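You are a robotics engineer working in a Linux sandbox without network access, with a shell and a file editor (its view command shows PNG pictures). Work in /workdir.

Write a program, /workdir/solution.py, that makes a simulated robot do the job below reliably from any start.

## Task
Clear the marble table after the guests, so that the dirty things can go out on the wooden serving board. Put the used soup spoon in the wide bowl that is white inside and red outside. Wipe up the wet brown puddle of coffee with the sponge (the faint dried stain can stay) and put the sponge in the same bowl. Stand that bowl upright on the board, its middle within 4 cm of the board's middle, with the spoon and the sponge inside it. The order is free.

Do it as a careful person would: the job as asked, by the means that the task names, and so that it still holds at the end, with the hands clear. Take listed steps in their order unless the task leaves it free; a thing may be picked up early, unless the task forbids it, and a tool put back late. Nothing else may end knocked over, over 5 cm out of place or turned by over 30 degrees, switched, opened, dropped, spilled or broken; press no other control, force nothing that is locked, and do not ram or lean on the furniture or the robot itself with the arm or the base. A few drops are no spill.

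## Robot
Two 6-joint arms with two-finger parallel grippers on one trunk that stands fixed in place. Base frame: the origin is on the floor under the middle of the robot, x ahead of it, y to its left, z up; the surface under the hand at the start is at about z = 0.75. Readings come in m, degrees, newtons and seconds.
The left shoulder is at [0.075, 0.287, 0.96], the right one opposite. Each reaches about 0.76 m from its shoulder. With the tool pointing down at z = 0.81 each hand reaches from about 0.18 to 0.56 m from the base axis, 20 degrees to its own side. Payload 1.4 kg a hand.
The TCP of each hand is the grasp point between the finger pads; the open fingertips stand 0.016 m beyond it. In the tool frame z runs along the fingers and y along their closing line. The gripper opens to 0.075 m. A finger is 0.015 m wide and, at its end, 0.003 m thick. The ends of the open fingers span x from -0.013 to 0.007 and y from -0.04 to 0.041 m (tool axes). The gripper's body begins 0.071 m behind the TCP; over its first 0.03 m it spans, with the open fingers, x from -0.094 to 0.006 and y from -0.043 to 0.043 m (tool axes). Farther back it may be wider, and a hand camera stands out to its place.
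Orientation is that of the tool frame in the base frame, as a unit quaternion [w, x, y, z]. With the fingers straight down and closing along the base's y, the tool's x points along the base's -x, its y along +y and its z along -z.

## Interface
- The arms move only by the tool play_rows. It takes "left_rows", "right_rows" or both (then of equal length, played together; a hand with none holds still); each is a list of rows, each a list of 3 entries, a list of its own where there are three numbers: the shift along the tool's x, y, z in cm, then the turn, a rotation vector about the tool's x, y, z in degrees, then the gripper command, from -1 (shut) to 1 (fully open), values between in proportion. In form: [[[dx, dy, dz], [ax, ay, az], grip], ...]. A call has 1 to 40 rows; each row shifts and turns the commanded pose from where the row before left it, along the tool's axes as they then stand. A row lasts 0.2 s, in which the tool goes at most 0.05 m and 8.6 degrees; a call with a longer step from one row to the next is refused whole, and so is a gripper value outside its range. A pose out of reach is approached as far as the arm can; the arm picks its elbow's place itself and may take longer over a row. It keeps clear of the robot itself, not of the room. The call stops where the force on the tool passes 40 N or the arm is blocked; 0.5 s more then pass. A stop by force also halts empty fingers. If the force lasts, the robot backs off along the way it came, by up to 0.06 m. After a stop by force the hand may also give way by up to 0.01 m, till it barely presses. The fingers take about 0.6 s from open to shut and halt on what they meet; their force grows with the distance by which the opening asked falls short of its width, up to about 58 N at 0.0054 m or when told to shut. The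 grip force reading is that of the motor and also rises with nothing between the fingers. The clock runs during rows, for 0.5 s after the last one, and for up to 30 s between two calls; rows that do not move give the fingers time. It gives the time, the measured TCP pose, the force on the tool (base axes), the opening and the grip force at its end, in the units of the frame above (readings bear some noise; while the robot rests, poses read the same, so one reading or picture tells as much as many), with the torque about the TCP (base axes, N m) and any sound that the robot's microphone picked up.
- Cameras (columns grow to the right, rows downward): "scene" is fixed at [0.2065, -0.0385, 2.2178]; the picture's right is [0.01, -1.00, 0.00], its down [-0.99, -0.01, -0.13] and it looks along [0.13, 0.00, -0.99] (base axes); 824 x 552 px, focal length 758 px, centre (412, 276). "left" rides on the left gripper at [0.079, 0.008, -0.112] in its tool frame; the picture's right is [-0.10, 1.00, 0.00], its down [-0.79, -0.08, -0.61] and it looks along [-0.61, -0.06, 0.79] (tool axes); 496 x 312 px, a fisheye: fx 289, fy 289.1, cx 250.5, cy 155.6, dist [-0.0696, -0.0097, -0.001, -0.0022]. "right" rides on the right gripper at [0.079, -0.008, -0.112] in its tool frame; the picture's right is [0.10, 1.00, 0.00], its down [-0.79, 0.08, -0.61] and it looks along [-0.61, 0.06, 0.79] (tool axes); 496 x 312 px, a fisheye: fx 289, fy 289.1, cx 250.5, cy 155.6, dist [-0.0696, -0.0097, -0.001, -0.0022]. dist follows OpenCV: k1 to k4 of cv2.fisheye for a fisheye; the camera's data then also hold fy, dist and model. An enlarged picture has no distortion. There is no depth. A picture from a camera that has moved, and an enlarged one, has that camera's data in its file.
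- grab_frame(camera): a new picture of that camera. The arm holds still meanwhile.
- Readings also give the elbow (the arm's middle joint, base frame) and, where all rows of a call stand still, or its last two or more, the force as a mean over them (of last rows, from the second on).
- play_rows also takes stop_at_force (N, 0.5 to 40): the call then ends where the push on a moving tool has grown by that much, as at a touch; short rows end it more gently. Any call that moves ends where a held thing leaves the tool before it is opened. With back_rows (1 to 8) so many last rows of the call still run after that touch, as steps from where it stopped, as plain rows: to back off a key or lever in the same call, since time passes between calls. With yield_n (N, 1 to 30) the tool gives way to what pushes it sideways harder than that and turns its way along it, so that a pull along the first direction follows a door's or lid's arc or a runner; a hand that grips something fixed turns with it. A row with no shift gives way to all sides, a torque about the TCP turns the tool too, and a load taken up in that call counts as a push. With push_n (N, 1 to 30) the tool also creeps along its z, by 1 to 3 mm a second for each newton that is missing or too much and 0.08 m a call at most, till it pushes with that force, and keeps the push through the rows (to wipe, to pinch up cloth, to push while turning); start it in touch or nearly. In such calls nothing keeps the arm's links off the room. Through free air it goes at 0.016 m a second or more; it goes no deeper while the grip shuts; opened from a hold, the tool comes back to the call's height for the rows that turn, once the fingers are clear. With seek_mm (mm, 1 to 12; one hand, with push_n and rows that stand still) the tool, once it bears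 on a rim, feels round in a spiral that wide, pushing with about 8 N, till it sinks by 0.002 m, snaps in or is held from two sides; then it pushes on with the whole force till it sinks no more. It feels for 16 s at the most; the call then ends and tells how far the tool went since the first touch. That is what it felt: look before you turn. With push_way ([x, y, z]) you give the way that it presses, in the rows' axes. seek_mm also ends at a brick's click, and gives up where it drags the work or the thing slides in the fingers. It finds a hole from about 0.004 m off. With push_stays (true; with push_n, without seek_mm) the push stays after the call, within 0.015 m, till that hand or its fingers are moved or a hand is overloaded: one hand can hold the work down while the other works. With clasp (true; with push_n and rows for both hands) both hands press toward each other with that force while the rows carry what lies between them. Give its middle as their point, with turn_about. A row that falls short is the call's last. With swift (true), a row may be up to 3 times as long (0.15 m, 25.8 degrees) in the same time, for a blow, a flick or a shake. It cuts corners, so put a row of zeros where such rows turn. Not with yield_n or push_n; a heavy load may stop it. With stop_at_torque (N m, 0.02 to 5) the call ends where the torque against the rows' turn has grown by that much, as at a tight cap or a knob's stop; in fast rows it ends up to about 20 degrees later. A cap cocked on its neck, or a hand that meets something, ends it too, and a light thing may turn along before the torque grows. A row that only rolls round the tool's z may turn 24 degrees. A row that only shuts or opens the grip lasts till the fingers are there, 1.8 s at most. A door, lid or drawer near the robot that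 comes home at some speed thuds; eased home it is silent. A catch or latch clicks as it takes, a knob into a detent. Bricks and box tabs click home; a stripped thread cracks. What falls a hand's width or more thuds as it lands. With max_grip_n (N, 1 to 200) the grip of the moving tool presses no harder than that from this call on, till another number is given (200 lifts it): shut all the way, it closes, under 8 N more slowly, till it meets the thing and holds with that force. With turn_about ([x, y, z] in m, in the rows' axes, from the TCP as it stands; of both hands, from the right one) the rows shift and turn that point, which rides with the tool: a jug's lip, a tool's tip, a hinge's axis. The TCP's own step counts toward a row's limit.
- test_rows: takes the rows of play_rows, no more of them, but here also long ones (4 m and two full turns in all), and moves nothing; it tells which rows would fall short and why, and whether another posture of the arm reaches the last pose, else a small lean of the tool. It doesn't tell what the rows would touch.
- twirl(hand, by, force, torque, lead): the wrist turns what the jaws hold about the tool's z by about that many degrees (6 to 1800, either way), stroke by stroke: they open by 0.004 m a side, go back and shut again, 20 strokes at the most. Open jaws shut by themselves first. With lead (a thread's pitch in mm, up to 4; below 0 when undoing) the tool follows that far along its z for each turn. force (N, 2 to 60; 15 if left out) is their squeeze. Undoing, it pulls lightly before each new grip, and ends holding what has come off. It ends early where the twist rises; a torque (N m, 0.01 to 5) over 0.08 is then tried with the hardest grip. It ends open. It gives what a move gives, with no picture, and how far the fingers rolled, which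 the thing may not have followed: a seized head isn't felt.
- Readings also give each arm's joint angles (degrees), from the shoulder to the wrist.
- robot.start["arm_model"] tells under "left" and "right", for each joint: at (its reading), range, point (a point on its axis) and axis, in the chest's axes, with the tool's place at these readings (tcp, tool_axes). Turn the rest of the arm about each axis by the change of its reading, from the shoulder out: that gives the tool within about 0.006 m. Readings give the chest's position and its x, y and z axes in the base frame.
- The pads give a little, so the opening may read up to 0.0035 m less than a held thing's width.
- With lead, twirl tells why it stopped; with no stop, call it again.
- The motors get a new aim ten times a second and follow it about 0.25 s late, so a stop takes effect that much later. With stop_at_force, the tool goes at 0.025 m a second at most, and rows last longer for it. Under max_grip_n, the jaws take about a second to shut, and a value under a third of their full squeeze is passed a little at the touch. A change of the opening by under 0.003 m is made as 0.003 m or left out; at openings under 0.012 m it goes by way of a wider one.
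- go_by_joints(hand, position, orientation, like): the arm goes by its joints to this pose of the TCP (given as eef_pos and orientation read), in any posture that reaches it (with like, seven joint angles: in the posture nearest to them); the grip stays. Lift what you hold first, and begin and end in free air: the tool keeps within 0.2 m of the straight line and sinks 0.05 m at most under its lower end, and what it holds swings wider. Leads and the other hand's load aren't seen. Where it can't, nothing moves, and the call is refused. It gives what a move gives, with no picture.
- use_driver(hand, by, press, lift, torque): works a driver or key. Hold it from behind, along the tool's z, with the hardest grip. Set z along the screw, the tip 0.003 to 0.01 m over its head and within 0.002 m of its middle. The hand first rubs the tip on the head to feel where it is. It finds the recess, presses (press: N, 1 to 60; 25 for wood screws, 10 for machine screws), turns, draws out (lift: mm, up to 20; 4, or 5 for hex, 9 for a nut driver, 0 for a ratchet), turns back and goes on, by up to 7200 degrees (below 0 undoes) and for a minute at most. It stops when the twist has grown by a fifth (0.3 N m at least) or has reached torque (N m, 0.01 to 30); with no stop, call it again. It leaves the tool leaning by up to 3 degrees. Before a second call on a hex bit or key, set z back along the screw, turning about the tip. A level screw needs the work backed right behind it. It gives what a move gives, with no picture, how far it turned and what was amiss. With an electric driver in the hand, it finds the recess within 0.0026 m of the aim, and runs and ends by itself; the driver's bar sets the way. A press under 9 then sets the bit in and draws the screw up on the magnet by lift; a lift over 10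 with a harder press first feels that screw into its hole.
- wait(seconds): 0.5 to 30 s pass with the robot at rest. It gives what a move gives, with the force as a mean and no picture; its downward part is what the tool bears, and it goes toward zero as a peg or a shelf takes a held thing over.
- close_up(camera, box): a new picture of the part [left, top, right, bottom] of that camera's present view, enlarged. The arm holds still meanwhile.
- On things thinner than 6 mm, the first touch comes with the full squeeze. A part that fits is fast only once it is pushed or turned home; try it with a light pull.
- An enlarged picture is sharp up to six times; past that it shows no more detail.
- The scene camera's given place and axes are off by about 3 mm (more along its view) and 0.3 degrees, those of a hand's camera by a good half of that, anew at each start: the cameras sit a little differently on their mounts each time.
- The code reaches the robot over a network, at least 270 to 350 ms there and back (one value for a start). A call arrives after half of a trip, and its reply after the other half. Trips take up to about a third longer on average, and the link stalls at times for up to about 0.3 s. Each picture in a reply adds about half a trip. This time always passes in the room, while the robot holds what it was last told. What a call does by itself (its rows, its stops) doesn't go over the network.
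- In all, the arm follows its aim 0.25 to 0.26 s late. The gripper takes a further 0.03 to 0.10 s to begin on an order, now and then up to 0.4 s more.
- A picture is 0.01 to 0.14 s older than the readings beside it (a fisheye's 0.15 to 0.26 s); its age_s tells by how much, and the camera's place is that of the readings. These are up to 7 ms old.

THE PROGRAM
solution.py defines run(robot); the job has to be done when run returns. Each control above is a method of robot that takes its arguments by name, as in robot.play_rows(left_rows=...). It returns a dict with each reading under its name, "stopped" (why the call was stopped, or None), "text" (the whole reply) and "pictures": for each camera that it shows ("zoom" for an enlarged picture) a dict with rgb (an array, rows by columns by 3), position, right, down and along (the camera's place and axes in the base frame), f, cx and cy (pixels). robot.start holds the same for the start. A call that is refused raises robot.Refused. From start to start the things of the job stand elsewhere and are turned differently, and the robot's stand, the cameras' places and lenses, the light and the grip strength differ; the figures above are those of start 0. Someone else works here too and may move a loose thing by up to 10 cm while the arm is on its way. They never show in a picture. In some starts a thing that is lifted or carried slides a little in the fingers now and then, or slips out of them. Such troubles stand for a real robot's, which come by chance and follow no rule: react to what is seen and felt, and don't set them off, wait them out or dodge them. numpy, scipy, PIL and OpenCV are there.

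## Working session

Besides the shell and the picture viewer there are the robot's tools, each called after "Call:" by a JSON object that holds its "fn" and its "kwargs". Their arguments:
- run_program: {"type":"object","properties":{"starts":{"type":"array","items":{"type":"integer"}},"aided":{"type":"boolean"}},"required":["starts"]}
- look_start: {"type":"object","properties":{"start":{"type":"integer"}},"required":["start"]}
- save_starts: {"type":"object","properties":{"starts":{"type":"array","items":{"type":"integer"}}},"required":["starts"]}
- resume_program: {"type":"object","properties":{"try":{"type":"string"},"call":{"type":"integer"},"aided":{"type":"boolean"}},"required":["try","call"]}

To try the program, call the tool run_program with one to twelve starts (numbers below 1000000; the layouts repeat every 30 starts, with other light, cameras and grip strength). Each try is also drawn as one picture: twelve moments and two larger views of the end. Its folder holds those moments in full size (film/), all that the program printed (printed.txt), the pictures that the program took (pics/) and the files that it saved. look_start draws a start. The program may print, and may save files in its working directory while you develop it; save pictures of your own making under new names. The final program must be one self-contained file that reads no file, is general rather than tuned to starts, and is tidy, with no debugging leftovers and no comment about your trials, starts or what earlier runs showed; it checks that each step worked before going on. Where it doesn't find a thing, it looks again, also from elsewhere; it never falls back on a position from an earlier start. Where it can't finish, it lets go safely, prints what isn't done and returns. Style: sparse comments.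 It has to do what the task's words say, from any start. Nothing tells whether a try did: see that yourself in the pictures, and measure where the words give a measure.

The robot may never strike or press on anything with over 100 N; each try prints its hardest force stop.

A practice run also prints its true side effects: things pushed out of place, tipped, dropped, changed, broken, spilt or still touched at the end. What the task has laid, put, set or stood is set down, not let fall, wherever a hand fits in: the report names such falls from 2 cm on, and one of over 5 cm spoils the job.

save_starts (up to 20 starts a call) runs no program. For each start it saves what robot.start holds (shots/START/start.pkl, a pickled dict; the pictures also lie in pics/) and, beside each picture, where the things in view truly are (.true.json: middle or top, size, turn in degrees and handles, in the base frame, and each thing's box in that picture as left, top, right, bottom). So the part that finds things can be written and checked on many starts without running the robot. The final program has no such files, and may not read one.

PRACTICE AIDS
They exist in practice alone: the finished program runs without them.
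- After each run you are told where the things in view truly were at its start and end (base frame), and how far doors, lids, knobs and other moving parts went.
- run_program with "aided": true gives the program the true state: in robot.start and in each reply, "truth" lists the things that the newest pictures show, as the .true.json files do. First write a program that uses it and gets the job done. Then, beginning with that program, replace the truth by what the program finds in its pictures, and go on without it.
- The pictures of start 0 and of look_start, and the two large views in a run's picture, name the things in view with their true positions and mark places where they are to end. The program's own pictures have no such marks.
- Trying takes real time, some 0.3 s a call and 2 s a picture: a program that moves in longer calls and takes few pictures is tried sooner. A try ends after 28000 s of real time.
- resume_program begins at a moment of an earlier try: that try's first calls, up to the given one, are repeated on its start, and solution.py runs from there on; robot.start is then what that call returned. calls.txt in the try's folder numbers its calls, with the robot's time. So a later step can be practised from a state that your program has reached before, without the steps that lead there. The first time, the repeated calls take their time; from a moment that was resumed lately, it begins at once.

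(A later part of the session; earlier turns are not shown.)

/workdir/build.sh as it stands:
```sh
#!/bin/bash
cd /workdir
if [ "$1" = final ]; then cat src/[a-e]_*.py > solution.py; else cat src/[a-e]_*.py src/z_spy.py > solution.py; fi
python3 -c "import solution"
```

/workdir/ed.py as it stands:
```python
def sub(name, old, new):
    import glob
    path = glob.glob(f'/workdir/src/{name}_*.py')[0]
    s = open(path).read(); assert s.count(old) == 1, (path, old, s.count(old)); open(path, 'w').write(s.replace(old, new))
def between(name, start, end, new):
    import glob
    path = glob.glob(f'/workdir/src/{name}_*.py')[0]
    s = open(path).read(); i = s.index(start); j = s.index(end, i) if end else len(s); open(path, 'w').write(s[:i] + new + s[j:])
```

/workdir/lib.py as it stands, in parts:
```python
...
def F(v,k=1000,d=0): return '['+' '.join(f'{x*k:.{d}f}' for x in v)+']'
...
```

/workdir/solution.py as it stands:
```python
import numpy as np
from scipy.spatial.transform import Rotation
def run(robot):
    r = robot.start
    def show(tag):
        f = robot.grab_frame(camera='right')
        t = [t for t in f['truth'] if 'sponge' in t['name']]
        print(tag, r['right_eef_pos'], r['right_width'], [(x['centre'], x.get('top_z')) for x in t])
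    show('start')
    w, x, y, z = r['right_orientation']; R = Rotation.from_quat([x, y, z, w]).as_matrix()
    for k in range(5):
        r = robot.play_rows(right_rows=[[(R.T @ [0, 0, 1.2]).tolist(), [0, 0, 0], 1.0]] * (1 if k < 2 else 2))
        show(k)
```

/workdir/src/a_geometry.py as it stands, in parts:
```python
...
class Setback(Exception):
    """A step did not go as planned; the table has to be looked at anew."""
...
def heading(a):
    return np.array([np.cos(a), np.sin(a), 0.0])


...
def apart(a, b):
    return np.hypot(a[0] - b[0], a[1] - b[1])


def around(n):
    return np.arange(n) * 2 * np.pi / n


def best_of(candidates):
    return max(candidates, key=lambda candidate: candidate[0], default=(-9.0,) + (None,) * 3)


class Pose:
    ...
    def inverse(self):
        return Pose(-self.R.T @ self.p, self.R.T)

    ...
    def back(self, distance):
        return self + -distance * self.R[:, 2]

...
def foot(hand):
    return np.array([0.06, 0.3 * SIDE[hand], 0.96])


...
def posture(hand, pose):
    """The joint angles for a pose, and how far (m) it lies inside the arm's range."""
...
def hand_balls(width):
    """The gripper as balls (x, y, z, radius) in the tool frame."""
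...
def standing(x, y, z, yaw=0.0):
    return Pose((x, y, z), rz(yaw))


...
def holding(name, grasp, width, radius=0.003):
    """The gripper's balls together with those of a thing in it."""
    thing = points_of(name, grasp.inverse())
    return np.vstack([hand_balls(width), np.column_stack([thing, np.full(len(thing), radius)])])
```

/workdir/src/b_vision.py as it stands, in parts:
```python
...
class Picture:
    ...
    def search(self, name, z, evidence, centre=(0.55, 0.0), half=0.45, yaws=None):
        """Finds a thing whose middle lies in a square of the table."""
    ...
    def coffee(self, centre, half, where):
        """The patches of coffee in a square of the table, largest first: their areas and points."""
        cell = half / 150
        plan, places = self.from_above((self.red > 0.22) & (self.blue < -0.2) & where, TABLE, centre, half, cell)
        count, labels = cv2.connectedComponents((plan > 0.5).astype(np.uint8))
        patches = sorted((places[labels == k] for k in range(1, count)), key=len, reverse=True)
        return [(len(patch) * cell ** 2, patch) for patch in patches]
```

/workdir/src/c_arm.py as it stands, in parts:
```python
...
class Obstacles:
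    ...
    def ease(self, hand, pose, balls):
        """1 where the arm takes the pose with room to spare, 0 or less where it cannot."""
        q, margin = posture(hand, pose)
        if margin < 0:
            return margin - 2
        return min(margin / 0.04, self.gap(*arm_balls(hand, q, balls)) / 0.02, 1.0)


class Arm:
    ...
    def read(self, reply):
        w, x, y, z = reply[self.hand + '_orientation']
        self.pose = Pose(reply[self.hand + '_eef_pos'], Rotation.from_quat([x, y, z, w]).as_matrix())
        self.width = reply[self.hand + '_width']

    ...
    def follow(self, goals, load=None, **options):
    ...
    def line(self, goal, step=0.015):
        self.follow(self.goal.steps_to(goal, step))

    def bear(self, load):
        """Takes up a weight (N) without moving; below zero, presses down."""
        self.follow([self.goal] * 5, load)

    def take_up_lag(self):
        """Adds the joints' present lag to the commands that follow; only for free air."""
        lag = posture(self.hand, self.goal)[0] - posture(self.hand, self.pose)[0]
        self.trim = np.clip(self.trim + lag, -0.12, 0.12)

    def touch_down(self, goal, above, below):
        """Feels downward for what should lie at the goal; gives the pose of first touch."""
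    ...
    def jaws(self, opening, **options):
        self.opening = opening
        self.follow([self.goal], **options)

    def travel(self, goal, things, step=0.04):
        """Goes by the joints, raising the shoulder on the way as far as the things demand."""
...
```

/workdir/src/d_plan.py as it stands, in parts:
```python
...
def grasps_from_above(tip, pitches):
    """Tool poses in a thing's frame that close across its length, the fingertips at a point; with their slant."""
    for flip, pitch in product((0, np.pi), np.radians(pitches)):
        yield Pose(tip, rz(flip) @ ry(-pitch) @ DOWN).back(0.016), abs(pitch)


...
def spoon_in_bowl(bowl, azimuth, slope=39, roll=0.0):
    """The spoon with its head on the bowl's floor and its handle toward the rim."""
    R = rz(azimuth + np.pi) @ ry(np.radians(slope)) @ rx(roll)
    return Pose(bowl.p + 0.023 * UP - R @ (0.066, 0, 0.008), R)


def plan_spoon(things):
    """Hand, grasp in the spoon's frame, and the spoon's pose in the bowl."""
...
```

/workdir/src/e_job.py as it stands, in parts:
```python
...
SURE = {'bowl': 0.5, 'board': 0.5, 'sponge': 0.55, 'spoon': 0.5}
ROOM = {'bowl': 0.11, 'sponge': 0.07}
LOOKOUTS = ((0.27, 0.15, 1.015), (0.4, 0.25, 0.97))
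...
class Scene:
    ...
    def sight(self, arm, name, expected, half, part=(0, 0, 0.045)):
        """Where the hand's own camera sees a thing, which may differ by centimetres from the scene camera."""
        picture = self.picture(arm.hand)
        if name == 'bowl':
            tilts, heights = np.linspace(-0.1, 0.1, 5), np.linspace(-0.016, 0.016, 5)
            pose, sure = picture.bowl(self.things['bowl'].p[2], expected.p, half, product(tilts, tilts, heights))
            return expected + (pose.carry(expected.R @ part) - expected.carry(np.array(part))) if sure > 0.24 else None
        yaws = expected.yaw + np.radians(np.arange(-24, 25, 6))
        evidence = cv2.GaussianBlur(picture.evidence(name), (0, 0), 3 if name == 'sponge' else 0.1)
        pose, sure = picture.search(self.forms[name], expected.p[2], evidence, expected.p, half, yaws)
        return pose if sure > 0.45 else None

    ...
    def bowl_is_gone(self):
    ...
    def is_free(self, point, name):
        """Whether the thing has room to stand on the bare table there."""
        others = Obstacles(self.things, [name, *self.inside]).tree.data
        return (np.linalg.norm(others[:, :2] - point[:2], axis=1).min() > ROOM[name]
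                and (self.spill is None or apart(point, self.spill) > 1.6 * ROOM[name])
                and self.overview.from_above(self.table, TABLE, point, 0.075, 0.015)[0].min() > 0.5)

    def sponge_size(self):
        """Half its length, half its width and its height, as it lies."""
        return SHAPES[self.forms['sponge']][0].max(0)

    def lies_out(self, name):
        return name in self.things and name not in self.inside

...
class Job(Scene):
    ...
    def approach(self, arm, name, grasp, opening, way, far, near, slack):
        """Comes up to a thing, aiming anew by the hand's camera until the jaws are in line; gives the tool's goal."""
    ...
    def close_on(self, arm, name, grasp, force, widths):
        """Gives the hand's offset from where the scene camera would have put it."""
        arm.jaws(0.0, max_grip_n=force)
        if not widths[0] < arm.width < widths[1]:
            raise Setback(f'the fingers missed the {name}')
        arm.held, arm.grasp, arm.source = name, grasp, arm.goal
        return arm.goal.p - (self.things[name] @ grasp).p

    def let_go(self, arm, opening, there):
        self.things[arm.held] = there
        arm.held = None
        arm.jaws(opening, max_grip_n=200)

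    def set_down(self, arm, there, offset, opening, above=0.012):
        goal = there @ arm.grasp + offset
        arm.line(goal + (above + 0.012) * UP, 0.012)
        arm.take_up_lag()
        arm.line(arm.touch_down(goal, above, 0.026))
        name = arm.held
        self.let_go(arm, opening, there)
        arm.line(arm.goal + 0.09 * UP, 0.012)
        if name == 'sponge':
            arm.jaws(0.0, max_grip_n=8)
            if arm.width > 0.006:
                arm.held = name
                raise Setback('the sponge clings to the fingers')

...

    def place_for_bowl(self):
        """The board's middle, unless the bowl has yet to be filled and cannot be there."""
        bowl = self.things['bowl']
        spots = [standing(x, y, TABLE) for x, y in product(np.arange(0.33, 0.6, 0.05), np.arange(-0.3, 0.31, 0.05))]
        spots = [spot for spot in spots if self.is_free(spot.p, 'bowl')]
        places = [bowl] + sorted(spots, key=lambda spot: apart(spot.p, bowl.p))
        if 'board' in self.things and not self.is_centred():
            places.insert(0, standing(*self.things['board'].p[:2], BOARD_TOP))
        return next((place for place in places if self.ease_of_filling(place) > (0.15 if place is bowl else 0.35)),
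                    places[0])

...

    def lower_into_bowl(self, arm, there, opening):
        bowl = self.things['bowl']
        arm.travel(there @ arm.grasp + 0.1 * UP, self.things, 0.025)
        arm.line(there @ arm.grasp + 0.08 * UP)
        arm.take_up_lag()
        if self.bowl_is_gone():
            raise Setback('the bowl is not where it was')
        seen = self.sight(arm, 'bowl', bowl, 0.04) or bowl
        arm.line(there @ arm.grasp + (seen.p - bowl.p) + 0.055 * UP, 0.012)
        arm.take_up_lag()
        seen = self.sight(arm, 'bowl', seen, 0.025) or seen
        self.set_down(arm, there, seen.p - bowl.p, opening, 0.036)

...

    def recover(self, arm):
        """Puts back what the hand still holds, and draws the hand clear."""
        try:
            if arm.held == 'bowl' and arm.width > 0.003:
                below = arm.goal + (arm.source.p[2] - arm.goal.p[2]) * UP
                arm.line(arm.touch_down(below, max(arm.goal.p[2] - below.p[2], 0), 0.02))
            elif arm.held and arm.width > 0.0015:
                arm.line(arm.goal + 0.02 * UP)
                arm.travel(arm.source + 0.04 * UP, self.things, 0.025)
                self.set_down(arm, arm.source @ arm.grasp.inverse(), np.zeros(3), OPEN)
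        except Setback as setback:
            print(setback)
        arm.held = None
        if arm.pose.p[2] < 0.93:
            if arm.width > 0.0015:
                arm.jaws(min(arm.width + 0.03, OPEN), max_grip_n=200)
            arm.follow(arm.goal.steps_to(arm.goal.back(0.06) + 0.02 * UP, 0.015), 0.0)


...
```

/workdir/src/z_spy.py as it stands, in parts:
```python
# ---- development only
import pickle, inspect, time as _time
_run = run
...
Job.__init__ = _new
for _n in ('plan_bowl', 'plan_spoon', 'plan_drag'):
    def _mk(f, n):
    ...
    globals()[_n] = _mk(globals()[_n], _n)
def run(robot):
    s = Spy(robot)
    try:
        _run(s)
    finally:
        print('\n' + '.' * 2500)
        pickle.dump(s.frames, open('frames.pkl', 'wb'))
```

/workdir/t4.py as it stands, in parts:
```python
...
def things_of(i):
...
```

View /workdir/view/z.png

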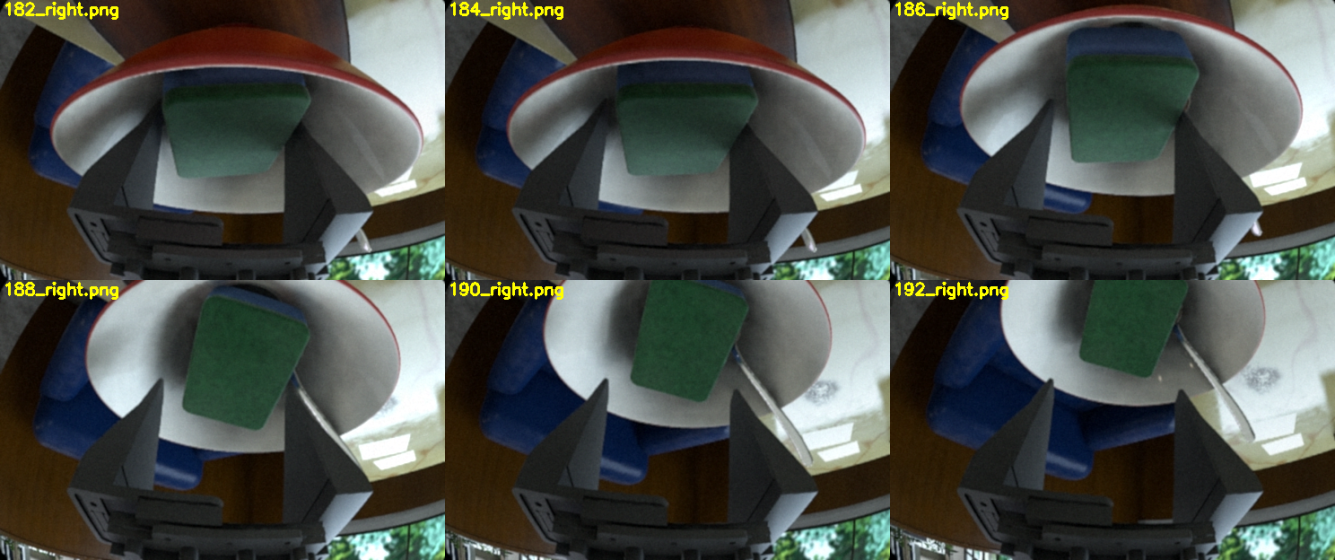

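```bash
cd /workdir && python3 - <<'EOF'
import glob,re
for d in sorted(glob.glob('runs/01[78]_*')):
    L=open(d+'/printed.txt').read().split('\n'); seq=[]; inb=False
    for l in L:
        if 'bowl_is_gone' in l: inb=True; seq=[]
        m=re.search(r'line<touch_down p\[(-?\d+) (-?\d+) (\d+)\] err\[(-?\d+) (-?\d+) (-?\d+)\].* w([\d.]+)',l)
        if m and inb: seq.append((int(m[3]),int(m[6]),int(m[4]),int(m[5]),float(m[7])))
        if 'let_go' in l and inb:
            inb=False
            if seq and seq[-1][4]>15:
                fin=re.findall(r'sponge\[\S+ \S+ (\d+)\]top([\d.]+)','\n'.join(L))[-1]
                print(d[5:],' '.join(f'{z}:{e}' for z,e,*_ in seq[-8:]),'xy',seq[-1][2:4],'rel',re.search(r'p\[\S+ \S+ (\d+)',l)[1],'end',fin)
EOF
```

```text
017_start0 873:3 870:6 865:8 860:8 xy (3, 1) rel 865 end ('828', '0.848')
017_start1 863:1 857:2 851:2 845:2 839:2 835:3 830:4 826:6 xy (3, 1) rel 829 end ('824', '0.845')
017_start10 852:1 846:0 840:0 833:-1 829:1 823:2 818:3 814:5 xy (4, -1) rel 818 end ('818', '0.846')
017_start12 842:-2 837:-1 831:-1 825:-1 821:1 817:3 813:5 810:8 xy (5, -3) rel 812 end ('808', '0.827')
017_start16 863:3 858:4 851:4 847:5 842:7 836:6 834:10 xy (6, -2) rel 839 end ('830', '0.853')
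017_start9 854:0 847:-1 842:0 835:-1 829:-1 823:-1 818:1 814:2 xy (4, 1) rel 818 end ('16', '0.032')
018_start11 860:0 854:1 849:1 843:1 838:2 833:3 828:5 826:8 xy (3, 0) rel 830 end ('825', '0.842')
018_start12 838:-1 832:0 826:0 821:1 816:2 812:4 807:5 803:7 xy (6, -2) rel 804 end ('822', '0.853')
018_start13 856:0 850:0 844:0 838:0 833:1 826:1 822:2 818:5 xy (2, 2) rel 822 end ('816', '0.833')
018_start14 856:2 850:2 844:2 838:2 834:4 829:5 826:8 822:10 xy (4, -1) rel 828 end ('818', '0.852')
018_start15 857:3 850:3 844:3 839:4 836:6 831:7 828:11 825:13 xy (8, 3) rel 831 end ('826', '0.844')
018_start17 856:0 850:0 843:0 836:-2 833:2 829:3 824:5 821:7 xy (-4, -2) rel 825 end ('826', '0.846')
018_start2 862:1 856:0 850:0 844:0 838:1 834:3 830:4 826:6 xy (4, 1) rel 830 end ('824', '0.84')
018_start3 856:1 850:1 844:1 837:0 833:2 827:1 822:3 818:5 xy (6, 1) rel 821 end ('824', '0.845')
018_start4 853:0 847:0 841:0 837:1 831:1 826:2 821:4 818:7 xy (2, 1) rel 821 end ('823', '0.851')
018_start5 865:-3 859:-3 854:-2 849:0 845:1 841:3 837:5 833:7 xy (5, 0) rel 837 end ('827', '0.846')
018_start6 866:2 860:2 854:2 848:2 843:3 839:5 834:6 830:8 xy (5, 0) rel 834 end ('826', '0.845')
018_start8 847:1 840:1 835:2 829:1 823:1 819:4 816:7 812:9 xy (0, 0) rel 817 end ('816', '0.834')
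```

```bash
cd /workdir && cat > t17.py <<'EOF'
from lib import *
T={'bowl':standing(.46,-.246,.768),'board':standing(.446,-.255,.75,.12),'sponge':standing(.601,.301,.75,1.06),'spoon':standing(.455,.014,.75,np.radians(165))}
lying, inside = Obstacles(T, ['spoon']), Obstacles({'bowl': T['bowl']})
wide, narrow = hand_balls(SPOON_JAWS), hand_balls(0.028)
for hand in SIDE:
    for k,(g,sl) in enumerate(grasps_from_above((-0.02, 0, 0.001), (-20, -10, 0, 10, 20, 30))):
        e=min(lying.ease(hand,T['spoon']@g+h*UP,wide) for h in (0,.05))
        best=max((min(inside.ease(hand,spoon_in_bowl(T['bowl'],a,s,r)@g+h*UP,narrow) for h in (0,.08)),round(np.degrees(a)),s,r) for a,s,r in product(around(16),(43,49),(0,-.35,.35)))
        print(hand,k,round(e,2),F(posture(hand,T['spoon']@g)[0],57.3),np.round(best,2))
for b in ((.46,-.246),(.55,-.22),(.53,-.35),(.40,-.25),(.62,-.17)):
  T['bowl']=standing(*b,.768); T['board']=standing(*b,.75,.1); print(b)
  for x,y in ((.3,.0),(.38,.05),(.46,.02),(.4,.14),(.5,.1)):
    print('  ',x,y,' '.join(f"{plan_spoon(T|{'spoon':standing(x,y,.75,a)})[0]:5.2f}" for a in around(12)))
EOF
python3 t17.py
```

```text
left 0 -2.13 [-40 44 103 15 8 -156] [-2.02 22.   43.    0.35]
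left 1 -2.14 [-38 48 90 33 4 -157] [-2.02 22.   49.    0.35]
left 2 -2.14 [-37 55 73 52 -0 -158] [-2.03 22.   49.    0.35]
left 3 -2.15 [-36 66 50 73 -3 -160] [-2.05 22.   49.    0.35]
left 4 -2.15 [-34 85 14 100 -6 -162] [ -2.06 247.    49.    -0.35]
left 5 -2.16 [-33 86 14 109 -9 -164] [ -2.08 247.    49.    -0.35]
left 6 -2.1 [-32 88 14 97 -6 16] [ -2.1  225.    49.    -0.35]
left 7 -2.06 [-33 86 14 89 -3 17] [ -2.07 247.    49.    -0.35]
left 8 -2.02 [-34 85 14 81 -0 19] [-2.04  0.   49.    0.35]
left 9 0.51 [-35 65 52 53 3 19] [ -2.01 270.    49.    -0.35]
left 10 1.0 [-36 54 75 32 7 20] [ -0.39 315.    49.     0.35]
left 11 1.0 [-37 47 91 14 11 20] [ -0.41 292.    43.    -0.35]
right 0 -2.01 [47 54 82 34 -18 120] [ -0.54 292.    43.     0.  ]
right 1 -2.01 [44 56 73 45 -9 122] [ 0.18 90.   43.    0.  ]
right 2 -2.02 [41 61 61 58 -0 124] [ 0.77 90.   43.    0.  ]
right 3 -2.03 [38 70 42 74 8 128] [  1. 292.  49.   0.]
right 4 -2.05 [35 85 14 95 15 132] [  1. 292.  49.   0.]
right 5 -2.07 [32 86 14 102 22 137] [  1. 292.  49.   0.]
right 6 -2.07 [29 88 14 93 14 -42] [  1.   338.    49.     0.35]
right 7 -2.05 [31 86 14 87 7 -45] [  1.   338.    49.     0.35]
right 8 -2.02 [33 85 14 81 -0 -48] [  0.56 292.    43.     0.  ]
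right 9 0.25 [36 69 44 60 -8 -50] [-0.42 22.   49.    0.  ]
right 10 0.93 [39 60 62 45 -16 -52] [-0.39  0.   49.   -0.35]
right 11 1.0 [42 55 75 33 -25 -53] [-0.41 68.   43.   -0.35]
(0.46, -0.246)
   0.3 0.0  0.15  0.44  0.96  0.96  0.97  0.97  0.97  0.97  0.90  0.97  0.97  0.44
   0.38 0.05  0.96  0.96  0.96  0.96  0.97  0.96  0.18  0.08  0.08  0.09  0.85  0.97
   0.46 0.02  0.93  0.93  0.93  0.63  0.50  0.63 -0.47 -0.47 -0.47 -0.45  0.44  0.97
   0.4 0.14  0.75  0.90  0.90  0.90  0.28 -0.55 -0.55 -0.55 -0.55 -0.55 -0.08 -9.00
   0.5 0.1  0.41  0.90  0.85  0.16 -0.55 -0.55 -0.55 -0.55 -0.55 -0.56 -9.00 -9.00
(0.55, -0.22)
   0.3 0.0  0.15  0.44  0.76  0.79  0.97  0.97  0.97  0.97  0.90  0.97  0.97  0.44
   0.38 0.05  0.76  0.79  0.79  0.79  0.97  0.76  0.18  0.08  0.08  0.09  0.76  0.97
   0.46 0.02  0.79  0.79  0.79  0.63  0.50  0.63 -0.47 -0.47 -0.47 -0.45  0.44  0.97
   0.4 0.14  0.64  0.79  0.79  0.79  0.28 -0.73 -0.55 -0.55 -0.55 -0.55 -0.08 -9.00
   0.5 0.1  0.31  0.79  0.74  0.06 -0.73 -0.73 -0.73 -0.55 -0.55 -9.00 -9.00 -9.00
(0.53, -0.35)
   0.3 0.0  0.15  0.44  0.96  0.96  0.97  0.97  0.97  0.97  0.90  0.97  0.97  0.44
   0.38 0.05  0.96  0.96  0.96  0.96  0.97  0.96  0.18  0.08  0.08  0.09  0.85  0.97
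   0.46 0.02  0.93  0.93  0.93  0.93  0.50  0.63 -0.47 -0.47 -0.47 -0.45  0.44  0.97
   0.4 0.14  0.73  0.82  0.83  0.79  0.28 -9.00 -0.55 -0.55 -0.55 -0.55 -0.08 -9.00
   0.5 0.1  0.41  0.79  0.74  0.16 -9.00 -9.00 -9.00 -0.55 -0.55 -9.00 -9.00 -9.00
(0.4, -0.25)
   0.3 0.0  0.15  0.44  0.96  0.96  0.97  0.97  0.97  0.97  0.90  0.97  0.97  0.44
   0.38 0.05  0.96  0.96  0.96  0.96  0.97  0.96  0.18  0.08  0.08  0.09  0.85  0.97
   0.46 0.02  0.93  0.93  0.93  0.93  0.50  0.63 -0.45 -0.45 -0.45 -0.45  0.44  0.97
   0.4 0.14  0.75  0.90  0.90  0.90  0.28 -0.45 -0.45 -0.45 -0.45 -0.45 -0.08 -2.11
   0.5 0.1  0.41  0.90  0.85  0.16 -0.45 -0.45 -0.45 -0.45 -0.45 -0.45 -2.11 -2.11
(0.62, -0.17)
   0.3 0.0 -0.43  0.12  0.43  0.43  0.44  0.44  0.44  0.44  0.44  0.44  0.44  0.12
   0.38 0.05  0.43  0.43  0.43  0.43  0.44  0.43  0.08  0.08  0.08  0.08  0.38  0.44
   0.46 0.02  0.43  0.43  0.43  0.43  0.39  0.19 -0.47 -0.47 -0.47 -0.45  0.17  0.44
   0.4 0.14  0.20  0.43  0.43  0.37 -0.03 -9.00 -0.55 -0.55 -0.55 -0.55 -0.43 -9.00
   0.5 0.1  0.08  0.13  0.08 -0.11 -9.00 -9.00 -9.00 -0.55 -0.55 -9.00 -9.00 -9.00
```

```bash
cd /workdir && cp -r src dev/src_v2 && cat > src/d_plan.py <<'EOF'


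# ---------------------------------------------------------------- planning
# A plan starts with its ease: 1 leaves room to spare, 0 or less cannot be done.

EASY, POSSIBLE = 0.4, 0.05
BOWL_JAWS = (0.046, 0.036)


def grasps_from_above(tip, pitches):
    """Tool poses in a thing's frame that close across its length, the fingertips at a point; with their cost."""
    return [(Pose(tip, rz(flip) @ ry(-pitch) @ DOWN).back(0.016), 0.2 * abs(pitch) + 3 * abs(tip[0]) - 0.06)
            for flip, pitch in product((0, np.pi), np.radians(pitches))]


GRASPS = {'spoon': [each for x in (-0.02, -0.04) for each in grasps_from_above((x, 0, 0.001), range(-20, 31, 10))],
          'sponge': grasps_from_above((0, 0, 0.009), range(-15, 31, 15))}
JAWS = {'spoon': 0.05, 'sponge': OPEN}


def uses_of(things, name, planner=lambda *_: (1.0, None), *given):
    """The hands and grasps with which a planner finds a way, once the thing is held."""
    plans = [(planner(things, hand, grasp, *given)[:2], cost, hand, grasp)
             for hand, (grasp, cost) in product(SIDE, GRASPS[name])]
    return [(ease - cost, cost, hand, grasp, plan) for (ease, plan), cost, hand, grasp in plans if ease > POSSIBLE]


def plan_pick(things, name, pose, uses):
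    """Hand, grasp and plan of the use for which a thing is best taken from a pose."""
    obstacles, balls = Obstacles(things, [name]), hand_balls(JAWS[name])
    return best_of((min(ease, *(obstacles.ease(hand, pose @ grasp + h * UP, balls) - cost for h in (0, 0.05))),
                    hand, grasp, plan) for ease, cost, hand, grasp, plan in uses)


def pinch(azimuth, sign, depth):
    out, wall = heading(azimuth), np.radians(35)
    z, x = -out * np.sin(wall) - UP * np.cos(wall), sign * np.cross(UP, out)
    return Pose(RIM_HEIGHT * UP + 0.096 * out + depth * z + 0.008 * x, np.column_stack([x, np.cross(z, x), z]))


def plan_bowl(things, inside, place):
    """Hand, grasp in the bowl's frame, and the bowl's pose at its new place."""
    bowl, balls = things['bowl'], hand_balls(BOWL_JAWS['sponge' in inside])
    before, after = Obstacles(things, ['bowl']), Obstacles(things, ['bowl', *inside])
    plans = []
    for hand, azimuth, sign, depth in product(SIDE, around(24), (1, -1), (0.036, 0.028)):
        grasp = pinch(azimuth, sign, depth)
        ease = min(before.ease(hand, (bowl @ grasp).back(d), balls) for d in (0.01, 0.045, 0.08))
        for turn in np.radians(np.arange(-60, 61, 15)) if ease > 0 else ():
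            there = standing(*place, bowl.yaw + turn)
            ways = [there @ grasp + 0.008 * UP, there @ grasp + 0.05 * UP, bowl @ grasp + 0.06 * UP]
            twist = abs(posture(hand, ways[0])[0][5] - posture(hand, ways[2])[0][5])
            slant = sum(abs(posture(hand, pose)[0][4]) for pose in ways[1:])
            reach = apart(foot(hand), bowl.p) + apart(foot(hand), place)
            strain = 0.1 * (slant + twist) + 0.2 * (reach - 1) + 30 * (0.036 - depth)
            plans.append((min(ease, *(after.ease(hand, pose, balls) for pose in ways)) - strain, hand, grasp, there))
    return best_of(plans)


def spoon_in_bowl(bowl, azimuth, slope=39, roll=0.0):
    """The spoon with its head on the bowl's floor and its handle toward the rim."""
    R = rz(azimuth + np.pi) @ ry(np.radians(slope)) @ rx(roll)
    return Pose(bowl.p + 0.023 * UP - R @ (0.066, 0, 0.008), R)


def plan_spoon_in_bowl(things, hand, grasp):
    obstacles, balls = Obstacles({'bowl': things['bowl']}), hand_balls(0.028)
    plans = []
    for azimuth, slope, roll in product(around(16), (43, 49), (0, -0.35, 0.35)):
        there = spoon_in_bowl(things['bowl'], azimuth, slope, roll)
        ease = min(obstacles.ease(hand, there @ grasp + h * UP, balls) for h in (0, 0.08))
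        plans.append((ease - 0.3 * abs(roll), there))
    return best_of(plans)


def plan_sponge_in_bowl(things, hand, grasp):
    """The sponge's pose deep in the bowl, beside the spoon's handle."""
    bowl, spoon = things['bowl'], things.get('spoon')
    obstacles, balls = Obstacles(things, ['sponge']), hand_balls(0.07)
    handle = heading(spoon.yaw + np.pi) if spoon and apart(spoon.p, bowl.p) < 0.08 else np.zeros(3)
    outward = heading(np.arctan2(*(bowl.p - foot(hand))[1::-1]))
    plans = []
    for yaw, tilt in product(around(24), (0, 0.2, 0.4)):
        R = Rotation.from_rotvec(tilt * np.cross(outward, UP)).as_matrix() @ rz(yaw)
        there = Pose(bowl.p + 0.045 * UP - 0.01 * handle, R)
        ease = min(obstacles.ease(hand, there @ grasp + h * UP, balls) for h in (0.01, 0.07))
        plans.append((ease - 0.4 * tilt - 0.3 * abs(handle @ heading(yaw)), there))
    return best_of(plans)


INTO_BOWL = {'spoon': plan_spoon_in_bowl, 'sponge': plan_sponge_in_bowl}


def plan_wipe(things, hand, grasp, coffee):
    """The sponge's poses at the corners of a zigzag that covers the coffee."""
    obstacles, balls = Obstacles(things, ['sponge']), holding('sponge', grasp, 0.04)
    plans = []
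    for yaw in around(24):
        local = coffee @ rz(yaw)
        low, high = local.min(0), local.max(0)
        middle, spread = (low[0] + high[0]) / 2, max((high[0] - low[0]) / 2 - 0.015, 0.008)
        lanes = np.linspace(middle - spread, middle + spread, int(2 * spread / 0.03) + 2)
        ends = [low[1] - 0.035, high[1] + 0.035]
        corners = [standing(*(rz(yaw) @ (a, b, TABLE)), yaw)
                   for k, a in enumerate(lanes) for b in ends[::-1 if k % 2 else 1]]
        twist = np.abs(posture(hand, corners[0] @ grasp)[0][4:]).sum()
        plans.append((min(obstacles.ease(hand, c @ grasp, balls) for c in corners) - 0.1 * twist, corners))
    return best_of(plans)


def plan_drag(things, size, is_free):
    """Hand, the pose of its shut fingers on the sponge's far edge, and the shift that brings it within reach."""
    sponge, uses = things['sponge'], uses_of(things, 'sponge')
    hand = min(SIDE, key=lambda hand: apart(foot(hand), sponge.p))
    obstacles, balls = Obstacles(things, ['sponge']), hand_balls(0.0)
    azimuth = np.arctan2(*(sponge.p - foot(hand))[1::-1])
    shifts = [-d * heading(azimuth + a) for d, a in product(np.arange(0.04, 0.27, 0.02), np.linspace(-0.9, 0.9, 7))]
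    shifts = [(plan_pick(things, 'sponge', sponge + shift, uses)[0] - 1.5 * np.linalg.norm(shift), shift)
              for shift in shifts if is_free(sponge.p + shift, 'sponge')
              and all(obstacles.tree.query(sponge.p + shift * t)[0] > 0.06 for t in (0.4, 0.7, 1))]
    gain, shift = best_of(shifts)[:2]
    plans = []
    for roll, tilt, beyond in product(np.radians([-90, -60, 60, 90]), np.radians([20, 30, 40, 50, 60]),
                                      (0.008, -0.008, -0.02)) if gain > 0 else ():
        away = -shift / np.linalg.norm(shift)
        edge = (size[:2] / (np.abs(away @ sponge.R)[:2] + 1e-6)).min()
        tip = sponge.p + (edge + beyond) * away + size[2] * UP
        press = Pose(tip, rz(azimuth) @ ry(-tilt) @ rz(roll) @ DOWN).back(0.016)
        ease = min(obstacles.ease(hand, press + move, balls) for move in (0, 0.05 * UP, shift / 2, shift))
        plans.append((min(ease, 0.6) - 0.2 * tilt + 10 * beyond, hand, sponge.inverse() @ press, shift))
    return best_of(plans)
EOF
cat > /tmp/e8.py <<'EOF'
import sys; sys.path.insert(0,'/workdir')
from ed import *
sub('d', '''def grasps_from_above(tip, pitches):
    """Tool poses in a thing's frame that close across its length, the fingertips at a point; with their cost."""
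    return [(Pose(tip, rz(flip) @ ry(-pitch) @ DOWN).back(0.016), 0.2 * abs(pitch) + 3 * abs(tip[0]) - 0.06)
            for flip, pitch in product((0, np.pi), np.radians(pitches))]


GRASPS = {'spoon': [each for x in (-0.02, -0.04) for each in grasps_from_above((x, 0, 0.001), range(-20, 31, 10))],
''', '''def grasps_from_above(tip, pitches, cost=0.0):
    """Tool poses in a thing's frame that close across its length, the fingertips at a point; with their costs."""
    return [(Pose(tip, rz(flip) @ ry(-pitch) @ DOWN).back(0.016), cost + 0.22 * abs(pitch))
            for flip, pitch in product((0, np.pi), np.radians(pitches))]


GRASPS = {'spoon': grasps_from_above((-0.02, 0, 0.001), range(-20, 31, 10))
          + grasps_from_above((-0.04, 0, 0.001), range(-20, 31, 10), 0.1),
''')
sub('e', "ROOM = {'bowl': 0.11, 'sponge': 0.07}", "ROOM = {'bowl': 0.11, 'sponge': 0.07, 'spoon': 0.1}")
sub('e', "return pose if sure > 0.45 else None", "return pose if sure > (0.45 if name == 'sponge' else 0.1) else None")
between('e', "    def set_down(self", "    def place_for_bowl(self", '''    def set_down(self, arm, there, offset, opening, above=0.012, slack=0.0):
        """Lowers the held thing till it bears, takes some pressure off it again and lets go."""
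        name, goal = arm.held, there @ arm.grasp + offset
        arm.line(goal + (above + 0.012) * UP, 0.012)
        arm.take_up_lag()
        arm.line(arm.touch_down(goal, above, 0.026) + slack * UP)
        self.let_go(arm, opening, there)
        arm.line(arm.goal + 0.03 * UP, 0.004)
        arm.line(arm.goal + 0.06 * UP)
        if name == 'sponge':
            arm.jaws(0.0, max_grip_n=8)
            if arm.width > 0.006:
                arm.held = name
                raise Setback('the sponge clings to the fingers')

    def ease_of_filling(self, bowl):
        things = {name: pose for name, pose in self.things.items() if name not in self.inside} | {'bowl': bowl}
        eases = [0.0 if self.coffee is not None and apart(bowl.p, self.spill) < 0.17 else 1.0]
        for name in filter(self.lies_out, INTO_BOWL):
            if apart(things[name].p, bowl.p) < ROOM[name] + 0.1:
                eases.append(plan_pick(things, name, things[name], uses_of(things, name))[0])
            if min(eases) > POSSIBLE:
                eases.append(best_of(uses_of(things, name, INTO_BOWL[name]))[0])
        return min(eases)

''')
between('e', "    def lower_into_bowl(self", "    def recover(self", '''    def take(self, name, hand, grasp):
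        """Picks up the spoon or the sponge; gives the arm and its offset."""
        arm = self.arms[hand]
        if name == 'spoon':
            goal = self.approach(arm, name, grasp, JAWS[name], UP, 0.05, 0.028, 0.006)
            arm.line(arm.touch_down(goal, 0.002, 0.02) + -0.002 * UP)
            offset = self.close_on(arm, name, grasp, 25, (0.0015, 0.016))
        else:
            top = self.sponge_size()[2]
            goal = self.approach(arm, name, grasp, JAWS[name], UP, top + 0.04, top + 0.005, 0.0015)
            touch = arm.touch_down(goal + -0.009 * UP, 0.002, 0.02)
            if touch.p[2] > goal.p[2] + 0.013:
                raise Setback('a finger came down on the sponge')
            arm.line(touch + 0.009 * UP)
            offset = self.close_on(arm, name, grasp, 12, (0.006, 0.062))
        arm.line(arm.goal + 0.035 * UP, 0.01)
        return arm, offset

    def lay_aside(self, arm, offset, uses):
        """Lays the held thing on a free spot from which it is easily taken for one of the uses."""
        name, uses = arm.held, sorted(uses, key=lambda use: -use[0])[:12]
        obstacles, balls = Obstacles(self.things, [name]), holding(name, arm.grasp, JAWS[name])
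        plans = [(-0.1, self.things[name])]
        for point in product(np.arange(0.3, 0.52, 0.04), np.arange(-0.2, 0.34, 0.04), [TABLE]):
            for yaw in around(8) if self.is_free(point, name) else ():
                there = standing(*point, yaw)
                ease = obstacles.ease(arm.hand, there @ arm.grasp, balls)
                if ease > EASY:
                    ease = 0.2 * ease + plan_pick(self.things, name, there, uses)[0]
                    plans.append((ease - 0.3 * apart(point, arm.goal.p), there))
        there = best_of(plans)[1]
        arm.travel(there @ arm.grasp + offset + 0.04 * UP, self.things, 0.025)
        self.set_down(arm, there, offset, JAWS[name])

    def draw_sponge_near(self):
        ease, hand, press, shift = plan_drag(self.things, self.sponge_size(), self.is_free)
        if ease < POSSIBLE:
            return False
        arm = self.arms[hand]
        goal = self.approach(arm, 'sponge', press, 0.0, UP, 0.045, 0.025, 0.006)
        arm.line(goal, 0.008)
        arm.bear(-3.0)
        arm.line(goal + shift, 0.01)
        arm.bear(0.0)
        arm.line(arm.goal + 0.05 * UP)
        self.things['sponge'] += shift
        return True

    def use(self, name, uses, action):
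        """Takes a thing and acts with it or, if it lies badly for that, only moves it; gives False if neither works."""
        things = self.things
        plain, direct = (plan_pick(things, name, things[name], each) for each in (uses_of(things, name), uses))
        if uses and name == 'sponge' and plain[0] < EASY and self.draw_sponge_near():
            return True
        best = min(plain[0], best_of(uses)[0])
        if best < POSSIBLE:
            return False
        if direct[0] < min(0.25, best / 2):
            self.lay_aside(*self.take(name, *plain[1:3]), uses)
        else:
            action(*self.take(name, *direct[1:3]), direct[3])
        return True

    def lower_into_bowl(self, arm, _, there):
        bowl = self.things['bowl']
        arm.travel(there @ arm.grasp + 0.1 * UP, self.things, 0.025)
        arm.line(there @ arm.grasp + 0.08 * UP)
        arm.take_up_lag()
        if self.bowl_is_gone():
            raise Setback('the bowl is not where it was')
        seen = self.sight(arm, 'bowl', bowl, 0.04) or bowl
        arm.line(there @ arm.grasp + (seen.p - bowl.p) + 0.055 * UP, 0.012)
        arm.take_up_lag()
        seen = self.sight(arm, 'bowl', seen, 0.025) or seen
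        opening, slack = (OPEN, 0.009) if arm.held == 'sponge' else (0.028, 0.0)
        self.set_down(arm, there, seen.p - bowl.p, opening, 0.036, slack)

    def rub(self, arm, offset, corners):
        corners = [corner @ arm.grasp + offset for corner in corners]
        arm.travel(corners[0] + 0.04 * UP, self.things, 0.025)
        arm.line(corners[0] + 0.02 * UP)
        arm.take_up_lag()
        rise = arm.touch_down(corners[0], 0.006, 0.02).p - corners[0].p
        arm.follow([corners[0] + rise] * 4, -5.0)
        for corner in corners[1:]:
            arm.line(corner + rise, 0.012)
        arm.bear(0.0)
        arm.line(arm.goal + 0.035 * UP, 0.01)
        self.lay_aside(arm, offset, self.ways_into_bowl('sponge') or uses_of(self.things, 'sponge'))

    def ways_into_bowl(self, name):
        return uses_of(self.things, name, INTO_BOWL[name]) if 'bowl' in self.things else []

    def put_spoon(self):
        return self.lies_out('spoon') and self.use('spoon', self.ways_into_bowl('spoon'), self.lower_into_bowl)

    def wipe(self):
        return (self.coffee is not None and self.lies_out('sponge')
                and self.use('sponge', uses_of(self.things, 'sponge', plan_wipe, self.coffee), self.rub))

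    def put_sponge(self):
        return self.lies_out('sponge') and self.use('sponge', self.ways_into_bowl('sponge'), self.lower_into_bowl)

''')
between('z', "for _n in ('plan_bowl'", "def run(robot)", '''for _n in ('plan_bowl', 'plan_pick', 'plan_drag'):
    def _mk(f, n):
        def g(*a):
            t = _time.process_time(); out = f(*a)
            if n != 'plan_pick' or 'use' in (sys._getframe(1).f_code.co_name, sys._getframe(2).f_code.co_name) and sys._getframe(1).f_code.co_name in ('use', '<genexpr>'):
                print(f'-- {n} {a[1] if n == "plan_pick" else ""} ease {out[0]:.2f} {out[1]} {_time.process_time() - t:.1f}s', f'uses {len(a[3])} best {best_of(a[3])[0]:.2f}' if n == 'plan_pick' else '')
            return out
        return g
    globals()[_n] = _mk(globals()[_n], _n)
''')
sub('z', "import pickle, inspect,", "import sys, pickle, inspect,")
EOF
python3 /tmp/e8.py && ./build.sh && cat > t17.py <<'EOF'
from t4 import *
from lib import F
for i in (0,6,12,13,14):
    T=things_of(i); T['bowl']=standing(*T['board'].p[:2],BOARD_TOP)
    t=time.time(); U=uses_of(T,'spoon',plan_spoon_in_bowl); t1=time.time(); V=uses_of(T,'sponge',plan_sponge_in_bowl); t2=time.time()
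    p=plan_pick(T,'spoon',T['spoon'],U); t3=time.time()
    print(i,len(U),f'{best_of(U)[0]:.2f} {t1-t:.1f}s',len(V),f'{best_of(V)[0]:.2f} {t2-t1:.1f}s pick {p[0]:.2f} {t3-t2:.3f}s')
EOF
python3 t17.py
```

```text
0 18 0.96 0.6s 8 1.00 0.2s pick 0.76 0.003s
6 12 0.38 0.5s 6 0.80 0.2s pick 0.38 0.004s
12 0 -9.00 0.4s 0 -9.00 0.1s pick -9.00 0.000s
13 18 0.96 0.6s 10 1.00 0.3s pick 0.33 0.004s
14 18 0.96 0.6s 8 0.94 0.2s pick 0.76 0.003s
```

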